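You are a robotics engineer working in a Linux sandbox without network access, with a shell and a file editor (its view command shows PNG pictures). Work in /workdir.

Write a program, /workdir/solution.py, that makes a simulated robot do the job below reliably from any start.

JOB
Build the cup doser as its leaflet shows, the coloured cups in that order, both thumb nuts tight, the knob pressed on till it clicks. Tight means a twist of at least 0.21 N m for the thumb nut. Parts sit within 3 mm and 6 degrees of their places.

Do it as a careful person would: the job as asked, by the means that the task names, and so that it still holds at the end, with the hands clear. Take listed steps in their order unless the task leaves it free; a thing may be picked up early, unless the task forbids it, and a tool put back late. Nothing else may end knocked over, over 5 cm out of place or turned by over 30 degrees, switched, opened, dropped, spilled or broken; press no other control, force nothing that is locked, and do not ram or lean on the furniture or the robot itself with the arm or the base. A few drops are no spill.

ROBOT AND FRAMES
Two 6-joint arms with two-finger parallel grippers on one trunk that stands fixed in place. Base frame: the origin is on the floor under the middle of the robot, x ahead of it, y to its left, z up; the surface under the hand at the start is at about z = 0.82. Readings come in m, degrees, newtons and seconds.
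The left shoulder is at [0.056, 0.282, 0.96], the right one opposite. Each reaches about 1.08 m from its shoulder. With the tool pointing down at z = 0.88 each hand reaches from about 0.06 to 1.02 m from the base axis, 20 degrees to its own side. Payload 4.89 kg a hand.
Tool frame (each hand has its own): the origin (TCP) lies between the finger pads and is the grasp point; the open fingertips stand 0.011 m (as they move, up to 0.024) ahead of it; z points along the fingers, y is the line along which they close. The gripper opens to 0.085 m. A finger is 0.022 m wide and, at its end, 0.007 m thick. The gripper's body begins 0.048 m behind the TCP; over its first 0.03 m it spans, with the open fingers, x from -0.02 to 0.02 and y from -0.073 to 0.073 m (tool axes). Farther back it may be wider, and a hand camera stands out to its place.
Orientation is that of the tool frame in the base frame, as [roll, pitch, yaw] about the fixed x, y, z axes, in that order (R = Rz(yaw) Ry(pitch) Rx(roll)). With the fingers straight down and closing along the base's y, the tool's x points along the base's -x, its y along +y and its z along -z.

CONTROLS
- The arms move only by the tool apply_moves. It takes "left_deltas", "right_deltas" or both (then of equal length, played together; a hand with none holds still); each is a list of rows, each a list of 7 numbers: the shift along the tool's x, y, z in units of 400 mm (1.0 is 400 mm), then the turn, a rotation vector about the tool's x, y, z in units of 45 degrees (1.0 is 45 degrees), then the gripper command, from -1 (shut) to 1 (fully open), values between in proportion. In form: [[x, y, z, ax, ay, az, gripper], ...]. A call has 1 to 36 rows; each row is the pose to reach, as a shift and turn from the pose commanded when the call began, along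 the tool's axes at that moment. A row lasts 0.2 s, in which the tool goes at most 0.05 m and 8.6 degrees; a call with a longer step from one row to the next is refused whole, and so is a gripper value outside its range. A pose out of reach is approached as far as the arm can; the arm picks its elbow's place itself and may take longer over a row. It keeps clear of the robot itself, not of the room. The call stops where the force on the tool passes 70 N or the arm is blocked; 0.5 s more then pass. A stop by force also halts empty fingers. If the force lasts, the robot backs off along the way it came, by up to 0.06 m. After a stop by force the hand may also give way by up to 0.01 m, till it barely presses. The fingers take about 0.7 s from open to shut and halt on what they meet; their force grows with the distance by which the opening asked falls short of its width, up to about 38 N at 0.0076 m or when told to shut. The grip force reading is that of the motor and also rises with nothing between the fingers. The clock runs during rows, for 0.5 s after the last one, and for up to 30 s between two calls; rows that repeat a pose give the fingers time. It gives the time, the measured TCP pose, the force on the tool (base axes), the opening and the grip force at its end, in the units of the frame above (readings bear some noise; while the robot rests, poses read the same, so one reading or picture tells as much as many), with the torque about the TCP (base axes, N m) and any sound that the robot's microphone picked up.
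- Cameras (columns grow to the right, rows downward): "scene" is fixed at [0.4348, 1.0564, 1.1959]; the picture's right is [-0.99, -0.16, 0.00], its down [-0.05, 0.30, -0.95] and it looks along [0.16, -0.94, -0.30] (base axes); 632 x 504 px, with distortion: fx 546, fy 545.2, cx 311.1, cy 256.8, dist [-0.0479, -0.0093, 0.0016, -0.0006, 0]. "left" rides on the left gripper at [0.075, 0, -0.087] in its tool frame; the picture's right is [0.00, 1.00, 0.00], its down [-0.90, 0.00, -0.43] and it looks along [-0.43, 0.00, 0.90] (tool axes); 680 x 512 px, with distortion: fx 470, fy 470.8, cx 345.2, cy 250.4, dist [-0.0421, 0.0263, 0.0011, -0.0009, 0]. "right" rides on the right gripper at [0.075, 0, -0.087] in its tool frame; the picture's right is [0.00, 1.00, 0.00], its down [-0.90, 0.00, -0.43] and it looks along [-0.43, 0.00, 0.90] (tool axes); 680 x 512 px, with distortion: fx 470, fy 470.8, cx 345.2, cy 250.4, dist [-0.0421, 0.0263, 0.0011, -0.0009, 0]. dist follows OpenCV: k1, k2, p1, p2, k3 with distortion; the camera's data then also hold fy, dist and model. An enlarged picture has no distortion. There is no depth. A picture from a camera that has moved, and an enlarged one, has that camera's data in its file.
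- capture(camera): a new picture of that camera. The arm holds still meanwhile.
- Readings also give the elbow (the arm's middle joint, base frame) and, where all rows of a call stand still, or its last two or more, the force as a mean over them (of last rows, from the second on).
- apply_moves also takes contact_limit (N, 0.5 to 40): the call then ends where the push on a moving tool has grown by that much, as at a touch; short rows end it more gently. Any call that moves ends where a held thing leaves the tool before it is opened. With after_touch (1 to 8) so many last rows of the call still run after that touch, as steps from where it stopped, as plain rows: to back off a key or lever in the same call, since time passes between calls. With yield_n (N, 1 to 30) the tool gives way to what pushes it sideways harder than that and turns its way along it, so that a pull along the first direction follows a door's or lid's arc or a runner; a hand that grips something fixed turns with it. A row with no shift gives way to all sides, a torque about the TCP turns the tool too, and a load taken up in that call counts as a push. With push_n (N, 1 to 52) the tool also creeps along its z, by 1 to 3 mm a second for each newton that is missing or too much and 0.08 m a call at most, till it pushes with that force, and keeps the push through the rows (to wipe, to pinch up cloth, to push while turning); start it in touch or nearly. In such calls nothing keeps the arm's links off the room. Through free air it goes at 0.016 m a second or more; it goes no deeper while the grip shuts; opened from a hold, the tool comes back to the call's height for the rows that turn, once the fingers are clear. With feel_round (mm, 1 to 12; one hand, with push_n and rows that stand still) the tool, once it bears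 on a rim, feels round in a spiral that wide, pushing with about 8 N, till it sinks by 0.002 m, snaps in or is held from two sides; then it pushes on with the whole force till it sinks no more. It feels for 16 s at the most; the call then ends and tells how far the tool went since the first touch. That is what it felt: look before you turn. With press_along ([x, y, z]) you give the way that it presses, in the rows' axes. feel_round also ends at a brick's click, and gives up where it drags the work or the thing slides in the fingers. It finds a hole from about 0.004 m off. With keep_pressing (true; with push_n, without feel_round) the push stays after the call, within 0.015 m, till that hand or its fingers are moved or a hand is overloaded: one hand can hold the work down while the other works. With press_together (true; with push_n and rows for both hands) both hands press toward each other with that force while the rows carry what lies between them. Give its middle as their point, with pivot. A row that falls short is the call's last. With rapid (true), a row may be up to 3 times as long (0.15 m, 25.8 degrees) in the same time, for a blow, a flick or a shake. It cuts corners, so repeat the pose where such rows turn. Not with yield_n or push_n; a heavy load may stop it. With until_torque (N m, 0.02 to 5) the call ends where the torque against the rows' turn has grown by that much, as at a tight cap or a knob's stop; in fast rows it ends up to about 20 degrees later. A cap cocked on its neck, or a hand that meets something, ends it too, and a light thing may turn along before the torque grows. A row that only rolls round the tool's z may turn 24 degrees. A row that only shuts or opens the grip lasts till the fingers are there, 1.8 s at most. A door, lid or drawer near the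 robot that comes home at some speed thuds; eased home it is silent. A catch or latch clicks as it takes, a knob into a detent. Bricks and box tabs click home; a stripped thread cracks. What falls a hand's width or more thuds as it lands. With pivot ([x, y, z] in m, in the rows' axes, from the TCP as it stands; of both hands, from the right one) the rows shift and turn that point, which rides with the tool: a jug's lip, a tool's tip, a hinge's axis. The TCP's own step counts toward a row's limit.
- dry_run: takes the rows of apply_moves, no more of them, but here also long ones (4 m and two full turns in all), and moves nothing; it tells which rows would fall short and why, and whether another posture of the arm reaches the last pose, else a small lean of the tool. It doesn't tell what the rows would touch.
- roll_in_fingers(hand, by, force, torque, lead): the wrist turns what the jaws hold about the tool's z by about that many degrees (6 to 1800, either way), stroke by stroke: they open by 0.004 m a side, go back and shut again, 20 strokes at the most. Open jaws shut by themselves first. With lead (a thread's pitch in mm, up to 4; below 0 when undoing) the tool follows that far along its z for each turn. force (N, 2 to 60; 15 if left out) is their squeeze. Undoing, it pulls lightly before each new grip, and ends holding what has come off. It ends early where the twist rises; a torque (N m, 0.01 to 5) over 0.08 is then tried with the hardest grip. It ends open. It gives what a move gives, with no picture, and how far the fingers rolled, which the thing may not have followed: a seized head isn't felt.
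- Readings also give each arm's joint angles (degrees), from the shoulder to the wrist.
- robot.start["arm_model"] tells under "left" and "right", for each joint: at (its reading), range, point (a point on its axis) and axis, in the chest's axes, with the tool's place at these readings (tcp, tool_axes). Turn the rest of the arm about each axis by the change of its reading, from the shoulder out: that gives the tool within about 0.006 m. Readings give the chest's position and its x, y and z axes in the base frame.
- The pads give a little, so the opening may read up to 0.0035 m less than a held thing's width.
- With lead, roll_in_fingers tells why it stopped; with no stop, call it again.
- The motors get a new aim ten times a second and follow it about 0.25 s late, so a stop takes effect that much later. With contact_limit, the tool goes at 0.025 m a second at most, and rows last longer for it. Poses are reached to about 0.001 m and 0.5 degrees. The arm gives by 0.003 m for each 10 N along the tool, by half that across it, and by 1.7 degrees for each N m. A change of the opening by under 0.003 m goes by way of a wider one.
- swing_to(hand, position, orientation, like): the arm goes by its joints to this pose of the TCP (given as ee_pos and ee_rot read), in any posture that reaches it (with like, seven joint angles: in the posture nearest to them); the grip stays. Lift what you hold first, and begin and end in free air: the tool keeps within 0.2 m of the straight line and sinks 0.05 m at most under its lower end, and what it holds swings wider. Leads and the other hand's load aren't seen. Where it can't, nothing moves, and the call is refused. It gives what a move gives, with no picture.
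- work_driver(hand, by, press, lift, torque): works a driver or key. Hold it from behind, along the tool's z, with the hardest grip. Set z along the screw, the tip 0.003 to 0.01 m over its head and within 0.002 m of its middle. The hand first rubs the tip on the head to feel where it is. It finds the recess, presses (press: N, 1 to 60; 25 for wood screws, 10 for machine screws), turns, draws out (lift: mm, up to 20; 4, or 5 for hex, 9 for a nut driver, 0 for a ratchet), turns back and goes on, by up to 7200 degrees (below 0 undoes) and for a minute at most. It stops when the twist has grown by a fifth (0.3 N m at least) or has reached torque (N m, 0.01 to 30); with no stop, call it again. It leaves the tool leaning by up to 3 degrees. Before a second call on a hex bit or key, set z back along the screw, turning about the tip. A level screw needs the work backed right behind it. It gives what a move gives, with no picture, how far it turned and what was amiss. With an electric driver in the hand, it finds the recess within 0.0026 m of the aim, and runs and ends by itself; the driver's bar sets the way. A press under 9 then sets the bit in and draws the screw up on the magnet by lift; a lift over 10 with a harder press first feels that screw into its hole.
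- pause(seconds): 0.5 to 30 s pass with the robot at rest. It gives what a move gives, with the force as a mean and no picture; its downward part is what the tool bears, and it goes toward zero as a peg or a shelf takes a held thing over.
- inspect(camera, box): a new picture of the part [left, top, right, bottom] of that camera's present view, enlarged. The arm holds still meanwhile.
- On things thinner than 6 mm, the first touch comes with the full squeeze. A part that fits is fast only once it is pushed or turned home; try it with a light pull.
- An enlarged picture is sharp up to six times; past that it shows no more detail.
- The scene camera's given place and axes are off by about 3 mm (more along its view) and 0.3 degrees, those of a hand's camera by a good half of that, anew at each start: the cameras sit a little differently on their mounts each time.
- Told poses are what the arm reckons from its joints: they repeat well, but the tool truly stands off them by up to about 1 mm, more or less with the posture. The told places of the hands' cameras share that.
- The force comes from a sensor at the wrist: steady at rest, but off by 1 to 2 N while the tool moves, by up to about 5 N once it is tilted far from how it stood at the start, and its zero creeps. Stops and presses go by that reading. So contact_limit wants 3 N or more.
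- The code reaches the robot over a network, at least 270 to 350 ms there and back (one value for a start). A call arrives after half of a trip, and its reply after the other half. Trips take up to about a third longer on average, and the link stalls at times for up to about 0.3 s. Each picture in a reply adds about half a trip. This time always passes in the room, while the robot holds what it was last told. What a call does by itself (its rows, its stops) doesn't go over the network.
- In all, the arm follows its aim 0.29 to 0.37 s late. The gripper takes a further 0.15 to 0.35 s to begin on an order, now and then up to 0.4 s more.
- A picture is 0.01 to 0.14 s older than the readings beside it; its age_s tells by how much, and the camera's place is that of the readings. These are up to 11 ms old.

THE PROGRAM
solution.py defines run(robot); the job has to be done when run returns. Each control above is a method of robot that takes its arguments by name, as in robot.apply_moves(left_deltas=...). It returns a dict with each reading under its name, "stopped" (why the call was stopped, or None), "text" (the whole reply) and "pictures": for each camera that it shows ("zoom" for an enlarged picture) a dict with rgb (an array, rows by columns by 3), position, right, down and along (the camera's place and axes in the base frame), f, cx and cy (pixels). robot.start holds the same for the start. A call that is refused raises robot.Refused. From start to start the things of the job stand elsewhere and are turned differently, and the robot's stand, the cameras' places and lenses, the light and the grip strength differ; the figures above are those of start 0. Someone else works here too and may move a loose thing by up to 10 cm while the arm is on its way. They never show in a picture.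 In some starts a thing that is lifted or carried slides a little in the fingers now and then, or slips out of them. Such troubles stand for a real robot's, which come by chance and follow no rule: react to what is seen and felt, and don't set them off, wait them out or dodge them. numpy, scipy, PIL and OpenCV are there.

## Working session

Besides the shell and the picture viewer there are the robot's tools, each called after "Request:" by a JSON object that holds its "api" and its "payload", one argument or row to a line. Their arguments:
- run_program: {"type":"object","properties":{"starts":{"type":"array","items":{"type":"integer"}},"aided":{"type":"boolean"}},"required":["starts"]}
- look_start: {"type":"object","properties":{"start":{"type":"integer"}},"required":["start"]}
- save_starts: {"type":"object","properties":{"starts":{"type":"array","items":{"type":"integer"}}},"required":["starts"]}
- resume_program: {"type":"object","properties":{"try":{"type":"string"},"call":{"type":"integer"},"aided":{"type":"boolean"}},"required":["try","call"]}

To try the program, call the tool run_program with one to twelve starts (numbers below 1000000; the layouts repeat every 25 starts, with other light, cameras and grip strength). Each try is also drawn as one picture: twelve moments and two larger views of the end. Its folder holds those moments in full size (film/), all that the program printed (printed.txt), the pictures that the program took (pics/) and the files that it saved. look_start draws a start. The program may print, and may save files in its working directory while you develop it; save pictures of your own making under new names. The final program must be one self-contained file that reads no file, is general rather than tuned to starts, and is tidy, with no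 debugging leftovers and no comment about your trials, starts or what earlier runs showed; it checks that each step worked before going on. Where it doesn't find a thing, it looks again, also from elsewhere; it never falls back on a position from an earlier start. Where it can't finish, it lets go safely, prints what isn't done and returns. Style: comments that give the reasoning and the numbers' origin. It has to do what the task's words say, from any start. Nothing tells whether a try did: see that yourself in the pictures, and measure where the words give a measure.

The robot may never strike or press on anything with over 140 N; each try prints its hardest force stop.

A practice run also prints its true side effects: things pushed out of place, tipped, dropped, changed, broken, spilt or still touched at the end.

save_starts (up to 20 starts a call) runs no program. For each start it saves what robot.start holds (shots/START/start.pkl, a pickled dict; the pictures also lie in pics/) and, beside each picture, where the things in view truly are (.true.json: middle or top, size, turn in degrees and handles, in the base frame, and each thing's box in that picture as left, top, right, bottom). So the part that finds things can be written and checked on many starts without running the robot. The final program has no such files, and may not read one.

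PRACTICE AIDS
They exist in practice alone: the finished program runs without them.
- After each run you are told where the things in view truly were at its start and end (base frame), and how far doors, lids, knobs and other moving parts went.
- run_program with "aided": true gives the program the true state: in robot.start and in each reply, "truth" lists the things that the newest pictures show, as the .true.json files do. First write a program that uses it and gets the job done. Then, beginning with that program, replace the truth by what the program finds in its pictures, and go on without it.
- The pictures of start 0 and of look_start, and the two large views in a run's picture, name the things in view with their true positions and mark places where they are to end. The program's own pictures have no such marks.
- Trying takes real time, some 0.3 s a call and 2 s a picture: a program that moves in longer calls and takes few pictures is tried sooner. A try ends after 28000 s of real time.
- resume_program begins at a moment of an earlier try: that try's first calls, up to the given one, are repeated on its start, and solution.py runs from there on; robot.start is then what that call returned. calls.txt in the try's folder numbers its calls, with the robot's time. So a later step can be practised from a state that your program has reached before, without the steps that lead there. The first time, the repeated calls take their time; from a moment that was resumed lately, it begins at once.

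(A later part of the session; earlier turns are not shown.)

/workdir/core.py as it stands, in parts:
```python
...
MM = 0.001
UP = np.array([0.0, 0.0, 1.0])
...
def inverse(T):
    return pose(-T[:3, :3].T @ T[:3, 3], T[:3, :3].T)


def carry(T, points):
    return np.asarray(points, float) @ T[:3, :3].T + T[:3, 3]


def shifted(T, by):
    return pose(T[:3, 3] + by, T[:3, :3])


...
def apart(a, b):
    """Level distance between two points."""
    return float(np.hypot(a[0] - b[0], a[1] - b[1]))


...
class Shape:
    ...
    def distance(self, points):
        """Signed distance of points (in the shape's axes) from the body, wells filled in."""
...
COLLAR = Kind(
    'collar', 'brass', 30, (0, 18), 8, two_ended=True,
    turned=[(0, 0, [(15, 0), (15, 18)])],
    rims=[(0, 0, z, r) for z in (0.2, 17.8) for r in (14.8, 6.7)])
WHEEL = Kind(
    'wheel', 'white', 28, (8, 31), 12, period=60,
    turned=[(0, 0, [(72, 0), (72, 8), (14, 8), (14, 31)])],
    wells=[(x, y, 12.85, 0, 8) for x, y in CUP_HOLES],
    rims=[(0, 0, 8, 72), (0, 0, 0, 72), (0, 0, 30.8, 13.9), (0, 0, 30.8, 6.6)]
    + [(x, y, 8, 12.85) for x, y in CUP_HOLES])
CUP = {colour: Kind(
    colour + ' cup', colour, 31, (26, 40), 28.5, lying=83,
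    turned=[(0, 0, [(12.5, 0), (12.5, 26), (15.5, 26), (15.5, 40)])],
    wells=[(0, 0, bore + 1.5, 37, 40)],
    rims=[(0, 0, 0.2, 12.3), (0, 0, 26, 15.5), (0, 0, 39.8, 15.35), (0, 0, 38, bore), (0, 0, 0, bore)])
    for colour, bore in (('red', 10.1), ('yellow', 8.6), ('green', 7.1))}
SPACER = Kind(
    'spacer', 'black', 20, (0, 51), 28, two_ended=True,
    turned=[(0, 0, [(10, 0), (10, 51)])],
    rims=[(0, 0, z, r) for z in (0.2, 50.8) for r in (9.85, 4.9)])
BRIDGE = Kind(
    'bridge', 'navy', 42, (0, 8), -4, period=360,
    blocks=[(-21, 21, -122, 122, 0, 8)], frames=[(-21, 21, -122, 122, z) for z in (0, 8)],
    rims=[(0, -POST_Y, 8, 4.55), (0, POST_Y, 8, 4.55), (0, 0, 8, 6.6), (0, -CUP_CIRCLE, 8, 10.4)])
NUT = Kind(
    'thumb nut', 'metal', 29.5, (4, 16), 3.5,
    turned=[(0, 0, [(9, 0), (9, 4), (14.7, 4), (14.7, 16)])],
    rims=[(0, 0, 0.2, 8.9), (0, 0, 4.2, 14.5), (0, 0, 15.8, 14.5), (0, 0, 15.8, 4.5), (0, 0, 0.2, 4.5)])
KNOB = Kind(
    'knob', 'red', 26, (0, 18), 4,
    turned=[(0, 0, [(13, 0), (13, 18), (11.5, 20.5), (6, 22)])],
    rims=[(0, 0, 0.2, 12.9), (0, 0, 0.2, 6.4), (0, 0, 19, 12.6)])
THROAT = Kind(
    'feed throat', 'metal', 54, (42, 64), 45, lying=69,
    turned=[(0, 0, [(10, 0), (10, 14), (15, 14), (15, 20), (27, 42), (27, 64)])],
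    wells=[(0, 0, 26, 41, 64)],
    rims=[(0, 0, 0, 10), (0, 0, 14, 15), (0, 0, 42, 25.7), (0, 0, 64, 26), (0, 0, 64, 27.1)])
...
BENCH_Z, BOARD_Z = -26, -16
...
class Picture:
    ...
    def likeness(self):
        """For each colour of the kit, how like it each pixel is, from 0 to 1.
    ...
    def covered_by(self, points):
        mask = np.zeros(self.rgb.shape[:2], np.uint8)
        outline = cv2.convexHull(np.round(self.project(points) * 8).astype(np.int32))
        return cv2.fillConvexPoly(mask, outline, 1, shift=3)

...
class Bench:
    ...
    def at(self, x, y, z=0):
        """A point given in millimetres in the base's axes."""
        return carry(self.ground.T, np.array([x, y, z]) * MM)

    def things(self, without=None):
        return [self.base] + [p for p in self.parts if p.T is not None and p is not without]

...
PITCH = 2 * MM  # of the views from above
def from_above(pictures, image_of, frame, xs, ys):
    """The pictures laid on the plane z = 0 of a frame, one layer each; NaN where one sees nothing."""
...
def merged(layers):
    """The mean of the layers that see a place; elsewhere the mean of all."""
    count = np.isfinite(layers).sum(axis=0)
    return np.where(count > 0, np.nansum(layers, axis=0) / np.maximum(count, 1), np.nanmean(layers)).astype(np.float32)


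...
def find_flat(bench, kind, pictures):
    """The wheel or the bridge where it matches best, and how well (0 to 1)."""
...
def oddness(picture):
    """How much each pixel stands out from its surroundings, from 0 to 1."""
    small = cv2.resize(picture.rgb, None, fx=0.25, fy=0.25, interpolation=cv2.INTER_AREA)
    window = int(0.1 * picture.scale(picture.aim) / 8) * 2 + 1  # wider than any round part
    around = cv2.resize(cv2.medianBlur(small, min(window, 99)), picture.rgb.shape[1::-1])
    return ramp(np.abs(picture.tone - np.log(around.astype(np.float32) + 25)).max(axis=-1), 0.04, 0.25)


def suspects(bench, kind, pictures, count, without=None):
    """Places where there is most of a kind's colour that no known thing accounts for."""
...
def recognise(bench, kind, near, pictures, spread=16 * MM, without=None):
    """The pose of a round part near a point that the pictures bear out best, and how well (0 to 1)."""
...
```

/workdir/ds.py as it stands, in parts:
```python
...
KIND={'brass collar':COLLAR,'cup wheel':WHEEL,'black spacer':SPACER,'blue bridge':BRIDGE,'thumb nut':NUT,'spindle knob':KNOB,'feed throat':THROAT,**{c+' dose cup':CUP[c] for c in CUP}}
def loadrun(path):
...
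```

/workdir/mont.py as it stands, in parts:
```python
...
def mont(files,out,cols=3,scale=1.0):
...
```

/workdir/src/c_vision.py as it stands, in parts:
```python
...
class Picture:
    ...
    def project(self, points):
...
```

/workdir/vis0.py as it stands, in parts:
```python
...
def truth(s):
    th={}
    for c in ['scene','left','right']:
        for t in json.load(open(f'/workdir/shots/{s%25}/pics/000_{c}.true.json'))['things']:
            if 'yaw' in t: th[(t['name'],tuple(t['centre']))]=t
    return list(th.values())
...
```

```bash
cd /workdir && cat src/d_arm.py src/e_bench.py src/f_find.py
```

```text
# ---------------------------------------------------------------- arms

OPEN = 0.085
CAMERA = np.array([0.075, 0, -0.087])      # in the tool's axes
CAMERA_ALONG = np.array([-0.431, 0, 0.902])


class Arm:
    """One arm with its gripper and camera."""

    def __init__(self, robot, name):
        self.robot, self.name = robot, name
        self.side = 1 if name == 'left' else -1
        self.mount = np.eye(4)  # the camera's true pose in its told one
        self.white = np.ones(3)  # its colour cast
        self.opening = OPEN     # as ordered
        self.note(robot.start)
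        # Link lengths, from the points that the robot's model gives on the joints' axes.
        model = robot.start['arm_model'][name]
        point, across = np.array(model['point']), np.array(model['axis'][1])
        self.shoulder = point[0] + robot.start['chest position']
        self.offset = (point[6] - point[0]) @ across
        self.upper, self.fore = (np.linalg.norm(np.cross(point[j] - point[i], across)) for i, j in ((1, 3), (3, 4)))
        self.wrist = abs((point[6] - point[5]) @ model['axis'][5])
        self.hand = (model['tcp'] - point[5]) @ np.array(model['tool_axes'][2])
        self.hand_limit = model['range'][6][1]

    def note(self, reply):
        self.reply = reply
        self.T = pose(reply[self.name + '_ee_pos'], turn('xyz', reply[self.name + '_ee_rot']))
        self.gap = min(reply[self.name + '_finger_gap'], OPEN)
        self.force = np.array(reply[self.name + '_ft_force'])
        return reply

    def links(self, poses):
        """For tool poses: which are in easy reach, and where the elbow and the wrist's joints lie."""
        along = poses[:, :3, 2]
        wrist = poses[:, :3, 3] - self.hand * along
        out = wrist - self.shoulder
        level = np.maximum(np.hypot(out[:, 0], out[:, 1]), 0.2)
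        swing = np.arctan2(out[:, 1], out[:, 0]) - np.arcsin(self.offset / level)
        ahead = np.column_stack([np.cos(swing), np.sin(swing), 0 * swing])
        across = np.cross(UP, ahead)
        link = np.cross(along, across)
        knuckle = wrist - self.wrist * unit(link)
        span = knuckle - self.offset * across - self.shoulder
        length = np.linalg.norm(span, axis=1, keepdims=True)
        foot = (length ** 2 + self.upper ** 2 - self.fore ** 2) / (2 * length)
        rise = np.sqrt(np.maximum(self.upper ** 2 - foot ** 2, 0))
        elbow = self.shoulder + foot * unit(span) + rise * np.cross(unit(span), across)
        # The last joint reads 0 with the camera on the side of the wrist's link. It has to get
        # to its angle without passing its limit as the yaw goes there from 0.
        roll = np.degrees(np.arctan2(np.sum(np.cross(poses[:, :3, 0], unit(link)) * along, axis=1),
                                     -np.sum(poses[:, :3, 0] * unit(link), axis=1)))
        plain = np.degrees(swing - np.arctan2(-poses[:, 0, 1], poses[:, 1, 1]))
        roll = plain + wrapped(roll - plain)
        easy = ((length[:, 0] < self.upper + self.fore - 0.008) & (length[:, 0] > 0.25)
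                & (np.linalg.norm(link, axis=1) > 0.38) & (np.abs(roll) < self.hand_limit - 8))
        return easy, elbow, knuckle - self.offset * across, knuckle, wrist

    def reaches(self, *poses):
        return bool(self.links(np.array(poses))[0].all())

    def row(self, T, origin):
        step = inverse(origin) @ T
        spin = Rotation.from_matrix(step[:3, :3]).as_rotvec(degrees=True)
        return [*(step[:3, 3] / 0.4).tolist(), *(spin / 45).tolist(), 2 * float(self.opening) / OPEN - 1]

    def play(self, rows, **options):
        return self.note(self.robot.apply_moves(**{self.name + '_deltas': rows}, **options))

    def move(self, *stations, pace=0.04, **options):
        """Go through poses, at most pace a row. Tells whether nothing stopped the move."""
        path = way_through([self.T, *stations], pace)
        path += [path[-1]] * (1 if options else 2)  # the arm follows 0.3 s late
        origin = self.T
        while path:
            # A call takes 36 rows, and a rotation vector must stay under half a turn.
            count = next((i for i, T in enumerate(path[:36]) if np.trace(origin[:3, :3].T @ T[:3, :3]) < -0.7), 36)
            if self.play([self.row(T, origin) for T in path[:count]], **options)['stopped']:
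                return False
            origin, path = path[:count][-1], path[count:]
        return True

    def grip(self, opening):
        """Order an opening and wait for the fingers."""
        self.opening = min(opening, OPEN)
        return self.play([self.row(self.T, self.T)] * 3)

    def look(self, at=None, radius=None):
        """A picture; given a ball, an enlarged one of just that."""
        if at is None:
            return Picture(self.robot.capture(camera=self.name)['pictures'][self.name], self)
        lens = self.robot.start['pictures'][self.name]
        rows, columns = lens['rgb'].shape[:2]
        p = carry(inverse(self.T), at) - CAMERA
        depth = max(p @ CAMERA_ALONG, 0.03)
        middle = np.array([p[1], p @ np.cross(CAMERA_ALONG, [0, 1, 0])]) * lens['f'] / depth
        size = np.array([columns, rows])
        half = size / 2 * np.clip(2 * radius * lens['f'] / depth / rows, 0.2, 1)
        middle = np.clip(middle + [lens['cx'], lens['cy']], half, size - half)
        box = np.concatenate([middle - half, middle + half]).round().astype(int).tolist()
        return Picture(self.robot.inspect(camera=self.name, box=box)['pictures']['zoom'], self, at)


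def way_through(stations, pace):
    """Poses, one a row, that start and end gently. The yaw never passes through 180 degrees."""
    states = np.array([[*T[:3, 3], *tool_angles(T)] for T in stations])
    steps = np.diff(states, axis=0)
    # A row may turn by 8.6 degrees.
    rows = np.maximum(np.linalg.norm(steps[:, :3], axis=1) / pace, np.abs(steps[:, 3:]).sum(axis=1) / 7.5)
    marks = np.concatenate([[0], np.cumsum(rows + 1e-6)])
    speeds = np.ones(int(marks[-1]) + 2)
    speeds[[0, -1]] = 0.5
    times = np.cumsum(speeds) / speeds.sum() * marks[-1]
    path = np.column_stack([np.interp(times, marks, column) for column in states.T])
    return [pose(state[:3], tool_axes(*state[3:])) for state in path]


def viewpoint(target, distance, yaw, pitch):
    """The tool pose from which the camera looks straight at a target."""
    axes = tool_axes(yaw, pitch)
    return pose(target - axes @ (CAMERA + distance * CAMERA_ALONG), axes)


# ---------------------------------------------------------------- the bench

def finger_points(gap):
    """Points on both fingers, in the tool's axes. They thicken towards their roots."""
    sections = ((0, 11, 7.5), (9, 11, 8), (18, 11, 10), (29, 12, 16), (40, 16, 25), (52, 20, 32))
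    return np.array([(x * half * MM, side * (gap / 2 + y * thick * MM), fingertip(gap) - back * MM)
                     for back, half, thick in sections
                     for x in (-1, 0, 1) for y in (0, 1) for side in (-1, 1)])


# Balls (x, y, z, radius) that enclose the hand from its palm to the wrist, in the tool's axes.
HAND_BALLS = MM * np.array(
    [(0, y, z, 21) for y in (-53, -27, 0, 27, 53) for z in (-69, -95)]
    + [(0, 0, z, 43) for z in (-112, -140, -170)] + [(0, 0, z, 48) for z in (-205, -242, -270)]
    + [(50, 0, -115, 18), (80, 0, -100, 28)])


class Bench:
    """Where everything stands."""

    def __init__(self, base):
        self.base = base
        self.ground = Thing(GROUND, base.T)
        self.fixtures = [Thing(FIXTURES, base.T), Thing(LEAFLET, base.T @ LEAFLET_POSE)]
        self.parts = [Thing(kind) for kind in
                      (COLLAR, WHEEL, *CUP.values(), *CUP.values(), SPACER, SPACER, BRIDGE, NUT, NUT, KNOB, THROAT)]
        self.built = []

    def at(self, x, y, z=0):
        """A point given in millimetres in the base's axes."""
        return carry(self.ground.T, np.array([x, y, z]) * MM)

    def things(self, without=None):
        return [self.base] + [p for p in self.parts if p.T is not None and p is not without]

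    def room(self, points, without=None, radius=0.0, ground=True):
        """How far points are from anything else; more than 0.1 m is not told apart."""
        least = np.full(points.shape[:-1], 0.1)
        for thing in self.things(without) + self.fixtures + [self.ground] * ground:
            near = np.linalg.norm(points - thing.middle, axis=-1) < thing.shape.size + 0.04 + radius
            if near.any():
                least[near] = np.minimum(least[near], thing.shape.distance(carry(inverse(thing.T), points[near])))
        return least - radius

    def arm_room(self, arm, poses, without=None):
        """For tool poses, the room round the hand (without fingers) and the arm; -1 out of reach."""
        easy, elbow, outer, knuckle, wrist = arm.links(poses)
        joints = [a + share * (b - a) for a, b, shares in (
            (wrist, knuckle, (0.5, 1, 1.15)), (knuckle, outer, (0.5, 1, 1.15)), (outer, elbow, (0.15, 0.3, 0.5)))
            for share in shares]
        balls = np.concatenate([placed(poses, HAND_BALLS[:, :3]), np.stack(joints, axis=1)], axis=1)
        radius = np.concatenate([HAND_BALLS[:, 3], np.full(len(joints), 0.052)])
        room = np.full(len(poses), -1.0)
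        room[easy] = self.room(balls[easy], without, radius).min(axis=1)
        return room

    def finger_room(self, poses, gap, without=None, ground=True):
        return self.room(placed(poses, finger_points(gap)), without, ground=ground).min(axis=1)

    def height(self, points, without=None):
        """The height of what a part would rest on at these places: bench, board, base, wheel or bridge."""
        x, y, _ = np.moveaxis(carry(inverse(self.ground.T), points) / MM, -1, 0)
        on_board = (x > BOARD_X[0]) & (x < BOARD_X[1]) & (y > BOARD_Y[0]) & (y < BOARD_Y[1])
        z = self.ground.T[2, 3] + np.where(on_board, BOARD_Z, BENCH_Z) * MM
        for thing in self.things(without):
            if thing.shape in (BASE, WHEEL, BRIDGE):
                x, y, _ = np.moveaxis(carry(inverse(thing.T), points), -1, 0)
                if thing.shape is WHEEL:
                    over, top = np.hypot(x, y) < WHEEL.hull[:, 0].max(), WHEEL.band[0]
                else:
                    (_, length), (_, width), (_, top) = thing.shape.blocks[0]
                    over = (np.abs(x) < length) & (np.abs(y) < width)
                z = np.where(over, np.maximum(z, thing.T[2, 3] + top), z)
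        return z


def placed(poses, points):
    """Points carried by each of many poses."""
    return np.einsum('nij,mj->nmi', poses[:, :3, :3], points) + poses[:, None, :3, 3]


# ---------------------------------------------------------------- finding things

PITCH = 2 * MM  # of the views from above


def from_above(pictures, image_of, frame, xs, ys):
    """The pictures laid on the plane z = 0 of a frame, one layer each; NaN where one sees nothing."""
    layers = []
    for picture in pictures:
        view, seen = picture.flat(image_of(picture), frame, xs, ys)
        view[~seen] = np.nan
        layers.append(view)
    return np.array(layers)


def merged(layers):
    """The mean of the layers that see a place; elsewhere the mean of all."""
    count = np.isfinite(layers).sum(axis=0)
    return np.where(count > 0, np.nansum(layers, axis=0) / np.maximum(count, 1), np.nanmean(layers)).astype(np.float32)


def base_look(x, y):
    look = np.zeros(x.shape + (3,))
    look[(np.abs(x) < 74) & (np.abs(y) < 125)] = 1
    look[np.hypot(x - OUTLET[0], y - OUTLET[1]) < OUTLET[3]] = -1
    look[(x > STRIPE[0]) & (x < STRIPE[1]) & (y > STRIPE[2]) & (y < STRIPE[3])] = (1, -1, -1)
    return look, (np.abs(x) < 80) & (np.abs(y) < 131)


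def wheel_look(x, y):
    holes = np.any([np.hypot(x - a, y - b) < 12.85 for a, b in CUP_HOLES], axis=0)
    return (np.hypot(x, y) < 72) - 2.0 * holes, np.hypot(x, y) < 80


def bridge_look(x, y):
    holes = (np.hypot(x, y + CUP_CIRCLE) < 10.4) | (np.hypot(x, y) < 6.6)
    return ((np.abs(x) < 21) & (np.abs(y) < 122)) - 1.0 * holes, (np.abs(x) < 29) & (np.abs(y) < 130)


def spot(pictures, image_of, frame, look_of, yaws):
    """The pose in the plane z = 0 of a frame at which a flat pattern matches best."""
    half = 68
    xs, ys = np.arange(-150, 200) * PITCH, np.arange(-340, 340) * PITCH
    view = merged(from_above(pictures, image_of, frame, xs, ys))
    # A trace of ripple keeps the match defined where the view is blank.
    view += np.random.default_rng(0).normal(0, 0.03, view.shape).astype(np.float32)
    offsets = np.arange(-half, half + 1) * PITCH / MM
    grid = np.stack(np.meshgrid(offsets, offsets, indexing='ij'), axis=-1)
    found = []
    for yaw in yaws:
        look, mask = look_of(*np.moveaxis(grid @ turn('z', yaw)[:2, :2], -1, 0))
        match = cv2.matchTemplate(view, look.astype(np.float32), cv2.TM_CCOEFF_NORMED, mask=mask.astype(np.uint8))
        _, value, _, (column, row) = cv2.minMaxLoc(np.nan_to_num(match, posinf=0))
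        found.append((value, frame @ pose([xs[row + half], ys[column + half], 0], turn('z', yaw))))
    return max(found, key=lambda item: item[0])[1]


def find_flat(bench, kind, pictures):
    """The wheel or the bridge where it matches best, and how well (0 to 1)."""
    if kind is WHEEL:
        T = spot(pictures, lambda p: p.tone.mean(axis=-1), shifted(bench.ground.T, (BOARD_Z + 8) * MM * UP),
                 wheel_look, range(-30, 30, 6))
        options = [T]
    else:
        T = spot(pictures, lambda p: p.likeness['navy'], bench.ground.T, bridge_look, range(-90, 90, 4))
        options = [T, T @ pose(axes=turn('z', 180))]
    found = []
    for T, z in itertools.product(options, (BENCH_Z, BOARD_Z, BOARD_Z + 12)):  # the last: on the bridge's rests
        thing = Thing(kind, pose([T[0, 3], T[1, 3], bench.at(0, 0, z)[2]], T[:3, :3]))
        fit(thing, pictures, (10, 10, 2, 2, 2, 5), reach=5 * MM)
        found.append((thing, edge_share(thing, pictures)[0]))
    return max(found, key=lambda item: item[1])


def oddness(picture):
    """How much each pixel stands out from its surroundings, from 0 to 1."""
    small = cv2.resize(picture.rgb, None, fx=0.25, fy=0.25, interpolation=cv2.INTER_AREA)
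    window = int(0.1 * picture.scale(picture.aim) / 8) * 2 + 1  # wider than any round part
    around = cv2.resize(cv2.medianBlur(small, min(window, 99)), picture.rgb.shape[1::-1])
    return ramp(np.abs(picture.tone - np.log(around.astype(np.float32) + 25)).max(axis=-1), 0.04, 0.25)


def suspects(bench, kind, pictures, count, without=None):
    """Places where there is most of a kind's colour that no known thing accounts for."""
    def evidence(picture):
        image = picture.likeness[kind.colour]
        if kind.colour in ('metal', 'black'):  # bench and shadows are grey too
            image = image * oddness(picture)
        for thing in bench.things(without):
            if thing.shape.size < 0.06:
                image = image * (1 - cv2.dilate(picture.covered_by(carry(thing.T, thing.shape.hull)), None))
        return image

    frame = shifted(bench.ground.T, -8 * MM * UP)
    xs, ys = np.arange(-55, 180) * PITCH, np.arange(-320, 321) * PITCH
    layers = from_above(pictures, evidence, frame, xs, ys)
    view = merged(layers) * np.isfinite(layers).any(axis=0)
    points = carry(frame, np.stack(np.meshgrid(xs, ys, [0.0], indexing='ij'), axis=-1)[:, :, 0])
    for fixture in bench.fixtures:
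        view[fixture.shape.distance(carry(inverse(fixture.T), points)) < 3 * MM] = 0
    view[np.ix_(xs > 0.24, ys > -0.15)] = 0  # the bench ends there
    # A blob of the part's size stands out from this filter; long edges and wide areas do so less.
    sigma = 0.5 * kind.size / PITCH
    view = cv2.GaussianBlur(view, (0, 0), sigma) - 0.8 * cv2.GaussianBlur(view, (0, 0), 2.2 * sigma)
    places = []
    while len(places) < count and view.max() > 0.03:
        row, column = np.unravel_index(view.argmax(), view.shape)
        places.append(points[row, column])
        cv2.circle(view, (int(column), int(row)), int((kind.size + 4 * MM) / PITCH), 0, -1)
    return places


def colour_match(thing, pictures):
    """How well a thing's outline is filled with its colour, and holds all of it (0 to 1)."""
    values, kind = [], thing.shape
    for picture in pictures:
        if picture.shows(thing.middle[None])[0]:
            body = picture.covered_by(carry(thing.T, kind.hull))
            away = cv2.distanceTransform(1 - body, cv2.DIST_L2, 3) / picture.scale(thing.middle)
            like, free = picture.likeness[kind.colour], picture.fingers == 0
            halo = (away > 1.5 * MM) & (away < 7 * MM) & free
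            spill = like[halo].mean() if halo.any() and kind.colour not in ('metal', 'white') else 0
            values.append(min(like[(body > 0) & free].sum() / max((body * free).sum(), 1) / 0.7, 1) * (1 - spill))
    return float(np.mean(values)) if values else 0.0


def resting_heights(bench, kind, axes, places, without):
    """The heights of a part's middle when it is let down at these places."""
    hull = (kind.hull - kind.middle) @ axes.T
    return (bench.height(places[:, None] + hull, without) - hull[:, 2]).max(axis=1)


def recognise(bench, kind, near, pictures, spread=16 * MM, without=None):
    """The pose of a round part near a point that the pictures bear out best, and how well (0 to 1)."""
    pictures = [p for p in pictures if p.shows(near[None])[0]]
    offsets = np.arange(-spread, spread + 1e-6, 2 * MM)
    places = near + np.array([(x, y, 0) for x in offsets for y in offsets])
    others = bench.things(without)

    def best_place(axes):
        middles = places.copy()
        middles[:, 2] = resting_heights(bench, kind, axes, places, without)
        centre = np.array([near[0], near[1], np.median(middles[:, 2])])
        thing, total = Thing(kind, pose(centre - axes @ kind.middle, axes)), np.zeros(len(places))
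        for picture in pictures:
            points, tangents = kind.edges(carry(inverse(thing.T), picture.eye))
            points = carry(thing.T, points)
            pixels = picture.project(points)
            dx, dy = (picture.project(points + MM * tangents @ axes.T) - pixels).T
            direction = np.round(np.arctan2(dx, -dy) * 8 / np.pi).astype(int) % 8
            maps, shrink = picture.rough_edges
            moved = pixels + (picture.project(middles) - picture.project(centre))[:, None]
            index = np.clip((moved + 0.5) * shrink + 1, 0, np.array(maps.shape[:0:-1]) - 1).astype(int)
            total += maps[direction, index[..., 1], index[..., 0]].sum(axis=1) / np.sqrt(len(points))
        return total.max(), pose(middles[total.argmax()] - axes @ kind.middle, axes)

    def judged(T):
        thing = fit(Thing(kind, T), pictures, (4, 4, 2, 8, 8, 8), others=others, reach=2.5 * MM)
        share, count = edge_share(thing, pictures, others)
        aloft = thing.middle[2] - resting_heights(bench, kind, thing.T[:3, :3], thing.middle[None], without)[0]
        match = colour_match(thing, pictures) / (1 + (aloft / (6 * MM)) ** 2)
        # Of two poses that fit equally well, the one that explains more edges is the better.
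        return (share - 0.2) * np.sqrt(count) * match, thing, share * match

    def best_of(leans, yaw_step, keep):
        found = []
        for angle in leans:
            if angle <= 90 or not kind.two_ended:
                yaws = range(0, 360, yaw_step) if angle % 180 else [0]
                rough = sorted((best_place(turn('z', yaw) @ turn('y', angle)) for yaw in yaws), key=lambda r: -r[0])
                found += rough[:1] + [r for r in rough if r[1][:3, 2] @ rough[0][1][:3, 2] < 0][:1]
        return [judged(T) for _, T in sorted(found, key=lambda r: -r[0])[:keep]]

    if not pictures:
        return None, 0.0
    found = best_of((0, 180, kind.lying), 15, 4)
    # On a step, such as the board's edge, a part may lean at any angle.
    if np.ptp(bench.height(near + ring(spread + kind.size / 2, 12), without)) > 0:
        found += best_of((15, 30, 45, 60, 105, 135, 160), 30, 4)
    return max(found, key=lambda item: item[0])[1:]
```

```bash
cd /workdir && cat p3.py ds.py t_survey.py vis0.py mont.py; nproc; free -g
```

```text
import pickle
REC=[]
_init=Picture.__init__
def _rec(self,shot,arm):
    _init(self,shot,arm); REC.append(dict(shot=shot,hand=arm.name,T=arm.T,gap=arm.gap,tag=TAG[0]))
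Picture.__init__=_rec
TAG=['']
def run(robot):
    L,R=Arm(robot,'left'),Arm(robot,'right')
    park=lambda a:pose([0.38,a.side*0.5,1.18],tool_axes(0))
    R.move(park(R))
    L.move(pose([0.5,0.12,1.2],tool_axes(0)))
    TAG[0]='find'; p=L.look()
    base=Thing(BASE,spot_base(p,0.846))
    fit(base,[p],(10,10,3,.05,.05,5),reach=6*MM)
    seen={}
    def learn():
        for t in robot.capture(camera='scene').get('truth',[])+robot.start['truth']:
            if 'tilt' in t and any(k in t['name'] for k in ('cup','nut','throat','spacer','collar','knob')) and 'wheel' not in t['name'] and t['size'][0]<0.06: seen[tuple(t['centre'])]=t
    for a in (L,R):
        pics=[]; TAG[0]='cal'
        for yaw,pitch,dist in ((0,10,0.3),(80,0,0.27),(0,-15,0.25),(-80,0,0.27)):
            a.move(viewpoint(carry(base.T,[0,0,0.02]),dist,-yaw*a.side,pitch)); pics.append(a.look())
        calibrate(a,base,pics); bench=Bench(base)
        TAG[0]='survey'
        for k,y in enumerate((50,145,240,335,430,525)):
            T=viewpoint(bench.at((85,55)[k%2],a.side*(y+50),-20),0.33,90*a.side,14)
            if bench.arm_room(a,T[None])[0]<0.015: print('far',k,bench.arm_room(a,T[None])); continue
            a.move(T); a.look()
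        a.move(shifted(a.T,[-0.1,0,0.05]),park(a))
        learn()
        for c,t in seen.items():
            if (c[1]>base.T[1,3]+0.05)!=(a is L): continue
            if t['tilt']==0 and not any(k in t['name'] for k in('nut','throat','knob','collar')) and (int(c[0]*1000)%3): continue
            TAG[0]=t
            for sg in (1,-1):
                V=np.array([viewpoint(np.array(c),0.24,sg*y,pt) for y in (50,35,65,20) for pt in (-10,-18,0)])
                ok=np.nonzero((bench.arm_room(a,V)>0.015)&(bench.finger_room(V,OPEN)>0.012))[0]
                if not len(ok): print('no view',t['name'],sg); continue
                if apart(a.T[:3,3],V[ok[0]][:3,3])>0.15: a.move(shifted(a.T,[0,0,0.04]),shifted(V[ok[0]],[0,0,0.04]),V[ok[0]])
                else: a.move(V[ok[0]])
                a.look(np.array(c),0.06)
        a.move(shifted(a.T,[-0.05,0,0.1]),park(a))
    pickle.dump(dict(rec=REC,mount={a.name:a.mount for a in (L,R)},base=base.T),open('rec.pkl','wb'))
import pickle,glob,re,time,sys
from core import *
from vis0 import truth, base_of
from mont import mont
class FA:
    def __init__(s,name): s.name=name; s.mount=np.eye(4); s.white=np.ones(3)
KIND={'brass collar':COLLAR,'cup wheel':WHEEL,'black spacer':SPACER,'blue bridge':BRIDGE,'thumb nut':NUT,'spindle knob':KNOB,'feed throat':THROAT,**{c+' dose cup':CUP[c] for c in CUP}}
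def loadrun(path):
    d=pickle.load(open(path+'/rec.pkl','rb')); s=int(re.search(r'start(\d+)',path).group(1))
    rec=d if isinstance(d,list) else d['rec']
    arms={n:FA(n) for n in('left','right')}; pics=[]
    for r in rec:
        a=arms[r['hand']]; a.T=r['T']; a.gap=r['gap']; p=Picture(r['shot'],a); p.tag=r['tag']; pics.append(p)
    b=base_of(s); base=Thing(BASE,pose([*b,0.846]))
    for n,a in arms.items():
        cal=[p for p in pics if p.tag=='cal' and p.arm is a]
        calibrate(a,base,cal)
        if 'white_of' in globals(): a.white=white_of(base,cal)
    return s,Bench(base),pics
def draw(p,things,others=(),box=None,k=1):
    im=cv2.resize(p.rgb[...,::-1],None,fx=k,fy=k,interpolation=cv2.INTER_CUBIC)
    for t in things:
        P,tg=outline(p,t,others)
        if len(P)<4: continue
        _,miss,clear=find_edges(p,P,tg,0.7*MM)
        for uv,c in zip((p.project(P)+.5)*k-.5,clear): cv2.circle(im,tuple(np.round(uv*16).astype(int)),16,(0,255,0) if c>.5 else (255,0,255),-1,cv2.LINE_AA,4)
    if box is not None:
        c=(p.project(things[0].middle)*k).astype(int); h=int(box*p.scale(things[0].middle)*k)
        im=cv2.copyMakeBorder(im,h+500,h+500,h+500,h+500,0)[c[1]+500:c[1]+500+2*h,c[0]+500:c[0]+500+2*h]
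    return im[::-1,::-1].copy()
from ds import *
def err(th,s):
    c=[t for t in truth(s) if KIND.get(t['name']) is th.shape]
    if not c: return 'no truth'
    t=min(c,key=lambda t:np.linalg.norm(th.middle-t['centre'])); e=np.linalg.norm(th.middle-t['centre'])*1e3
    l=lean(th.T); dl=abs(l-t['tilt']); dl=min(dl,abs(180-l-t['tilt'])) if th.shape.two_ended else dl
    return ('%.0f'%e if e<10 else 'X')+('(lean %d/%d)'%(l,t['tilt']) if e<10 and dl>8 else '')
for path in sys.argv[1:]:
    s,bench,pics=loadrun(path); sv=[p for p in pics if p.tag=='survey']; t0=time.time(); out=[]
    for kind in (WHEEL,BRIDGE,*CUP.values(),KNOB,COLLAR,SPACER,THROAT,NUT):
        mine=[p for p in bench.parts if p.shape is kind]
        if kind.period: found=[find_flat(bench,kind,sv)]
        else: found=[recognise(bench,kind,q,sv) for q in suspects(bench,kind,sv,len(mine)+(8 if kind.colour=='metal' else 3))]
        order={id(f[0]):i for i,f in enumerate(found)}
        found=sorted([f for f in found if f[0] is not None],key=lambda f:-f[1])
        keep=[]
        for f in found:
            if all(apart(f[0].middle,k[0].middle)>0.02 for k in keep): keep.append(f)
        for p,f in zip(mine,keep): p.T=f[0].T
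        out.append(kind.name.split()[0]+' '+' '.join('%.2f:%s#%d'%(f[1],err(f[0],s),order[id(f[0])]) for f in keep[:len(mine)+1]))
    print(s,'%.0fs'%(time.time()-t0),' | '.join(out),flush=True)
import numpy as np, cv2, pickle, json
def proj(pic,P):
    P=np.asarray(P,float)
    d=P-np.asarray(pic['position'])
    z=d@np.asarray(pic['along']); x=d@np.asarray(pic['right'])/z; y=d@np.asarray(pic['down'])/z
    if 'dist' in pic:
        k1,k2,p1,p2,k3=pic['dist']; r2=x*x+y*y; rad=1+k1*r2+k2*r2*r2+k3*r2**3
        x,y=x*rad+2*p1*x*y+p2*(r2+2*x*x), y*rad+p1*(r2+2*y*y)+2*p2*x*y
    return np.stack([pic['f']*x+pic['cx'],pic.get('fy',pic['f'])*y+pic['cy']],-1)
def ray(pic,uv):
    uv=np.asarray(uv,float)
    x=(uv[...,0]-pic['cx'])/pic['f']; y=(uv[...,1]-pic['cy'])/pic.get('fy',pic['f'])
    if 'dist' in pic:
        k1,k2,p1,p2,k3=pic['dist']; x0,y0=x,y
        for _ in range(8):
            r2=x*x+y*y; rad=1+k1*r2+k2*r2*r2+k3*r2**3
            x,y=(x0-2*p1*x*y-p2*(r2+2*x*x))/rad,(y0-p1*(r2+2*y*y)-2*p2*x*y)/rad
    return x[...,None]*np.asarray(pic['right'])+y[...,None]*np.asarray(pic['down'])+np.asarray(pic['along'])
def onz(pic,uv,z):
    d=ray(pic,uv); o=np.asarray(pic['position'])
    return o+d*((z-o[2])/d[...,2])[...,None]
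def load(path):
    p=json.load(open(path.replace('.png','.json'))); p={k:(np.array(v) if isinstance(v,list) else v) for k,v in p.items()}
    p['rgb']=cv2.imread(path)[...,::-1].copy(); return p
def truth(s):
    th={}
    for c in ['scene','left','right']:
        for t in json.load(open(f'/workdir/shots/{s%25}/pics/000_{c}.true.json'))['things']:
            if 'yaw' in t: th[(t['name'],tuple(t['centre']))]=t
    return list(th.values())
def base_of(s):
    b=[t for t in truth(s) if t['name']=='blue bridge'][0]['centre']
    return np.array([b[0]-0.126,b[1]])
def ortho(pic,x0,x1,y0,y1,z,res):
    xs=x1-res*np.arange(round((x1-x0)/res)); ys=y1-res*np.arange(round((y1-y0)/res))
    X,Y=np.meshgrid(xs,ys,indexing='ij'); uv=proj(pic,np.stack([X,Y,np.full_like(X,z)],-1)).astype(np.float32)
    return cv2.remap(pic['rgb'],uv[...,0],uv[...,1],cv2.INTER_CUBIC)
import sys,cv2,numpy as np
def mont(files,out,cols=3,scale=1.0):
    ims=[cv2.imread(f) if isinstance(f,str) else f for f in files]
    h=max(i.shape[0] for i in ims); w=max(i.shape[1] for i in ims)
    rows=(len(ims)+cols-1)//cols
    M=np.zeros((rows*h,cols*w,3),np.uint8)
    for k,i in enumerate(ims):
        M[(k//cols)*h:(k//cols)*h+i.shape[0],(k%cols)*w:(k%cols)*w+i.shape[1]]=i
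    if scale!=1: M=cv2.resize(M,None,fx=scale,fy=scale,interpolation=cv2.INTER_AREA if scale<1 else cv2.INTER_CUBIC)
    cv2.imwrite(out,M)
if __name__=='__main__':
    mont(sys.argv[4:],sys.argv[1],int(sys.argv[2]),float(sys.argv[3]))
2
               total        used        free      shared  buff/cache   available
Mem:               3           0           3           0           0           3
Swap:              0           0           0
```

View /workdir/start0/pics/000_left.png

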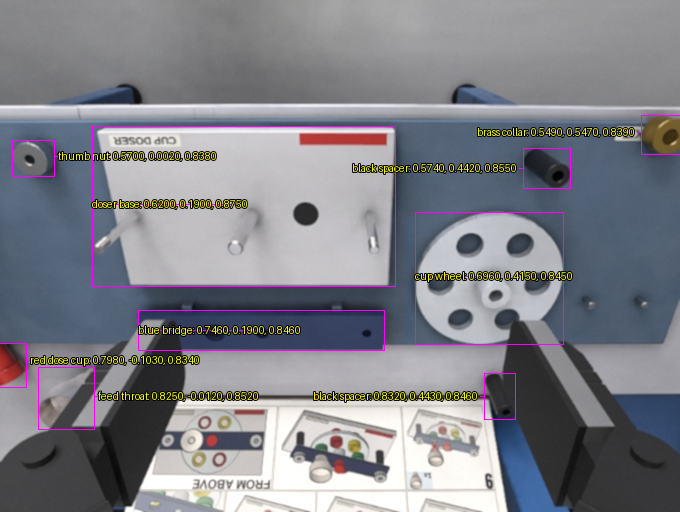

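View /workdir/start0/pics/000_right.png

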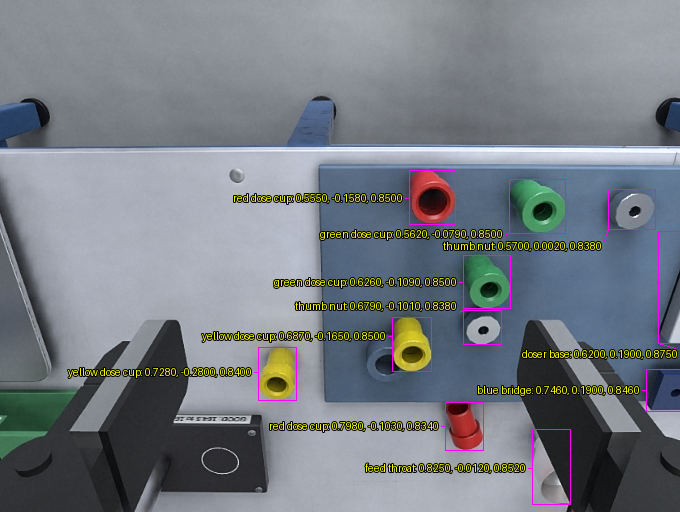

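```bash
cd /workdir && cat tab.py; python3 tab.py 9 | head -40; ls runs v | head -80
```

```text
import json,pickle,sys
for s in range(int(sys.argv[1]),25):
    th={}
    for c in ['scene','left','right']:
        for t in json.load(open(f'shots/{s}/pics/000_{c}.true.json'))['things']:
            if 'yaw' not in t: print('??',t); continue
            th[(t['name'],tuple(t['centre']))]=t
    d=pickle.load(open(f'shots/{s}/start.pkl','rb'))
    print('---',s,len(th),'L',d['left_ee_pos'],'R',d['right_ee_pos'],'scene',d['pictures']['scene']['position'])
    for k in sorted(th):
        t=th[k]
        print(' %s %s y%d t%d z%s'%(t['name'],t['centre'][:2],t['yaw'],t['tilt'],t['foot_top_z'][0]), {a:b for a,b in t.items() if a not in('name','centre','size','yaw','tilt','foot_top_z','box')} or '')
--- 9 16 L [0.5276, 0.1891, 1.1392] R [0.5191, -0.211, 1.107] scene [0.3327 0.8177 1.5189]
 black spacer [0.678, 0.411] y42 t0 z0.83 
 black spacer [0.825, 0.549] y28 t0 z0.83 
 blue bridge [0.846, 0.14] y-90 t0 z0.842 
 brass collar [0.705, 0.539] y34 t0 z0.83 
 cup wheel [0.796, 0.365] y-90 t0 z0.83 
 doser base [0.72, 0.14] y-90 t0 z0.83 
 feed throat [0.755, -0.259] y-73 t68 z0.805 
 green dose cup [0.709, -0.203] y-48 t0 z0.83 
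 green dose cup [0.923, -0.163] y-119 t0 z0.82 
 red dose cup [0.72, -0.325] y41 t0 z0.82 
 red dose cup [0.914, 0.194] y112 t0 z0.82 
 spindle knob [0.921, 0.446] y-9 t0 z0.82 
 thumb nut [0.885, -0.244] y65 t47 z0.812 
 thumb nut [0.893, -0.056] y-61 t0 z0.82 
 yellow dose cup [0.735, -0.065] y-127 t0 z0.83 
 yellow dose cup [0.795, -0.334] y-15 t0 z0.82 
--- 10 16 L [0.5673, 0.1782, 1.1056] R [0.5968, -0.3546, 1.1585] scene [0.493  0.8721 1.5274]
 black spacer [0.665, 0.555] y80 t0 z0.83 
 black spacer [0.791, 0.485] y-47 t0 z0.83 
 blue bridge [0.796, 0.14] y-90 t0 z0.842 
 brass collar [0.617, 0.417] y93 t0 z0.83 
 cup wheel [0.746, 0.365] y-90 t0 z0.83 
 doser base [0.67, 0.14] y-90 t0 z0.83 
 feed throat [0.843, -0.251] y134 t0 z0.82 
 green dose cup [0.856, -0.052] y66 t0 z0.82 
 green dose cup [0.863, 0.132] y148 t0 z0.82 
 red dose cup [0.598, -0.032] y-151 t0 z0.83 
 red dose cup [0.847, -0.113] y149 t0 z0.82 
 spindle knob [0.601, 0.365] y109 t0 z0.83 
 thumb nut [0.652, -0.316] y118 t0 z0.82 
 thumb nut [0.728, -0.094] y-121 t0 z0.83 
 yellow dose cup [0.729, -0.266] y33 t0 z0.83 
 yellow dose cup [0.753, -0.168] y112 t0 z0.83 
--- 11 16 L [0.5446, 0.1316, 1.1009] R [0.6015, -0.3524, 1.1364] scene [0.1805 1.0456 1.7208]
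 black spacer [0.64, 0.46] y163 t0 z0.83 
 black spacer [0.728, 0.495] y-32 t0 z0.82 
 blue bridge [0.796, 0.04] y-90 t0 z0.842 
 brass collar [0.814, 0.478] y-148 t36 z0.816 
 cup wheel [0.746, 0.265] y-90 t0 z0.83 
runs:
002_start1
004_start0
005_start0
006_start15
006_start23
006_start3
006_start9
007_start29
007_start33
007_start46
007_start47

v:
m.png
m2.png
```

```bash
cd /workdir && python3 - <<'E'
import re
s=open('src/f_find.py').read()
a=s.index('def suspects'); b=s.index('def colour_match')
s=s[:a]+'''def suspects(bench, kind, pictures, count, without=None):
    """Places where there is most of a kind's colour that no known thing accounts for."""
    def evidence(picture):
        image = picture.likeness[kind.colour]
        if kind.colour in ('metal', 'black'):  # bench and shadows are grey too
            image = image * oddness(picture)
        for thing in bench.things(without):
            if thing.shape.size < 0.06 or kind.colour == 'metal':
                image = image * (1 - cv2.dilate(picture.covered_by(carry(thing.T, thing.shape.hull)), None))
        return image

    frame = shifted(bench.ground.T, ((BENCH_Z + BOARD_Z) / 2 * MM + 0.65 * min(kind.height, 2 * kind.width)) * UP)
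    xs, ys = np.arange(-48, 180) * PITCH, np.arange(-320, 321) * PITCH
    layers = from_above(pictures, evidence, frame, xs, ys)
    view = merged(layers) * np.isfinite(layers).any(axis=0)
    points = carry(frame, np.stack(np.meshgrid(xs, ys, [0.0], indexing='ij'), axis=-1)[:, :, 0])
    for fixture in bench.fixtures:
        view[fixture.shape.distance(carry(inverse(fixture.T), points * [1, 1, 0] + bench.at(0, 0, -10) * UP)) < 3 * MM] = 0
    view[np.ix_(xs > 0.25, ys > -0.15)] = 0  # the bench ends there
    # A blob of the part's size curves down every way; a long edge or a wide area does not.
    sigma = 0.55 * kind.size / PITCH
    smooth = cv2.GaussianBlur(view, (0, 0), sigma)
    xx, yy, xy = (cv2.Sobel(smooth, cv2.CV_32F, *order, scale=sigma ** 2 / 4) for order in ((2, 0), (0, 2), (1, 1)))
    view = -(xx + yy) - 0.7 * np.hypot(xx - yy, 2 * xy)
    places = []
    while len(places) < count and view.max() > 0.02:
        row, column = np.unravel_index(view.argmax(), view.shape)
        places.append(points[row, column])
        cv2.circle(view, (int(column), int(row)), int((0.7 * kind.size + 4 * MM) / PITCH), 0, -1)
    return places


'''+s[b:]
open('src/f_find.py','w').write(s)
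E
cat src/[a-f]_*.py > core.py
cat > t_sus.py <<'E'
from ds import *
for path in sys.argv[1:]:
    s,bench,pics=loadrun(path); sv=[p for p in pics if p.tag=='survey']; out=[]
    tr=truth(s)
    for kind in (WHEEL,BRIDGE,*CUP.values(),KNOB,COLLAR,SPACER,THROAT,NUT):
        mine=[p for p in bench.parts if p.shape is kind]; ts=[t for t in tr if KIND.get(t['name']) is kind]
        if kind.period: mine[0].T=find_flat(bench,kind,sv)[0].T; continue
        q=suspects(bench,kind,sv,25); o=[]
        for p,t in zip(mine,ts):
            d=np.array([apart(x,t['centre']) for x in q]); k=np.nonzero(d<0.025)[0]
            o.append('#%d:%.0f'%(k[0],d[k[0]]*1e3) if len(k) else 'MISS')
            if kind is not NUT:
                th,sc=recognise(bench,kind,np.array(t['centre']),sv,spread=4*MM); p.T=th.T
        out.append(kind.name.split()[0]+' '+' '.join(o))
    print(s,' | '.join(out),flush=True)
E
(python3 t_sus.py runs/006_* > /tmp/a.txt &  python3 t_sus.py runs/007_* > /tmp/b.txt; wait); cat /tmp/a.txt /tmp/b.txt
```

```text
15 red #2:2 #1:2 | yellow #0:2 #1:2 | green #0:2 #1:1 | knob #0:3 | collar #0:3 | spacer #0:1 #2:1 | feed #0:3 | thumb #20:10 #0:4
23 red #2:1 #1:10 | yellow #1:4 #0:4 | green #1:2 #0:2 | knob #0:1 | collar #0:1 | spacer #0:6 #2:3 | feed #0:2 | thumb #1:6 #5:25
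3 red #0:1 #2:2 | yellow #1:3 #0:1 | green #1:1 #0:1 | knob #0:1 | collar #0:1 | spacer #1:5 #0:1 | feed #1:12 | thumb #0:1 #4:4
9 red #1:1 #2:1 | yellow #1:1 #0:2 | green #1:1 #0:2 | knob #0:4 | collar #0:1 | spacer #1:1 #0:2 | feed #0:13 | thumb #0:11 #7:7
29 red #2:3 #1:2 | yellow #0:1 #1:4 | green #1:2 #0:0 | knob #0:2 | collar #0:5 | spacer #0:1 #5:6 | feed #0:5 | thumb MISS MISS
33 red #2:5 #1:2 | yellow #0:1 #1:1 | green #0:1 #1:1 | knob #0:1 | collar #0:2 | spacer #0:4 #3:3 | feed #0:7 | thumb #12:4 MISS
46 red #0:3 #2:4 | yellow #0:5 #1:4 | green #1:5 #0:4 | knob #0:2 | collar #0:2 | spacer #2:1 #0:3 | feed #8:11 | thumb #3:6 #0:6
47 red #2:0 #0:3 | yellow #1:5 #0:1 | green #0:2 #1:3 | knob #0:1 | collar #0:2 | spacer #0:1 #2:2 | feed #11:11 | thumb #10:8 #8:5
```

```bash
cd /workdir && cat > t_v.py <<'E'
from ds import *
ims=[]
for path in sys.argv[1:]:
    s,bench,pics=loadrun(path); sv=[p for p in pics if p.tag=='survey']
    for t in truth(s):
        if KIND.get(t['name']) in (NUT,THROAT):
            c=np.array(t['centre']); n=0
            for p in sorted(sv,key=lambda p:np.linalg.norm(p.project(c)-p.centre))[:2]:
                u,v=p.project(c).astype(int); h=60
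                im=cv2.copyMakeBorder(p.rgb[...,::-1],h,h,h,h,0)[v:v+2*h,u:u+2*h]
                ev=cv2.copyMakeBorder((255*p.likeness['metal']*oddness(p)).astype(np.uint8),h,h,h,h,0)[v:v+2*h,u:u+2*h]
                ims+= [cv2.resize(im,None,fx=1.3,fy=1.3),cv2.resize(cv2.cvtColor(ev,cv2.COLOR_GRAY2BGR),None,fx=1.3,fy=1.3)]
mont(ims,'v/m.png',8)
E
python3 t_v.py runs/007_start29 runs/007_start33 runs/007_start47 runs/006_start15
```

```text
(no output)
```

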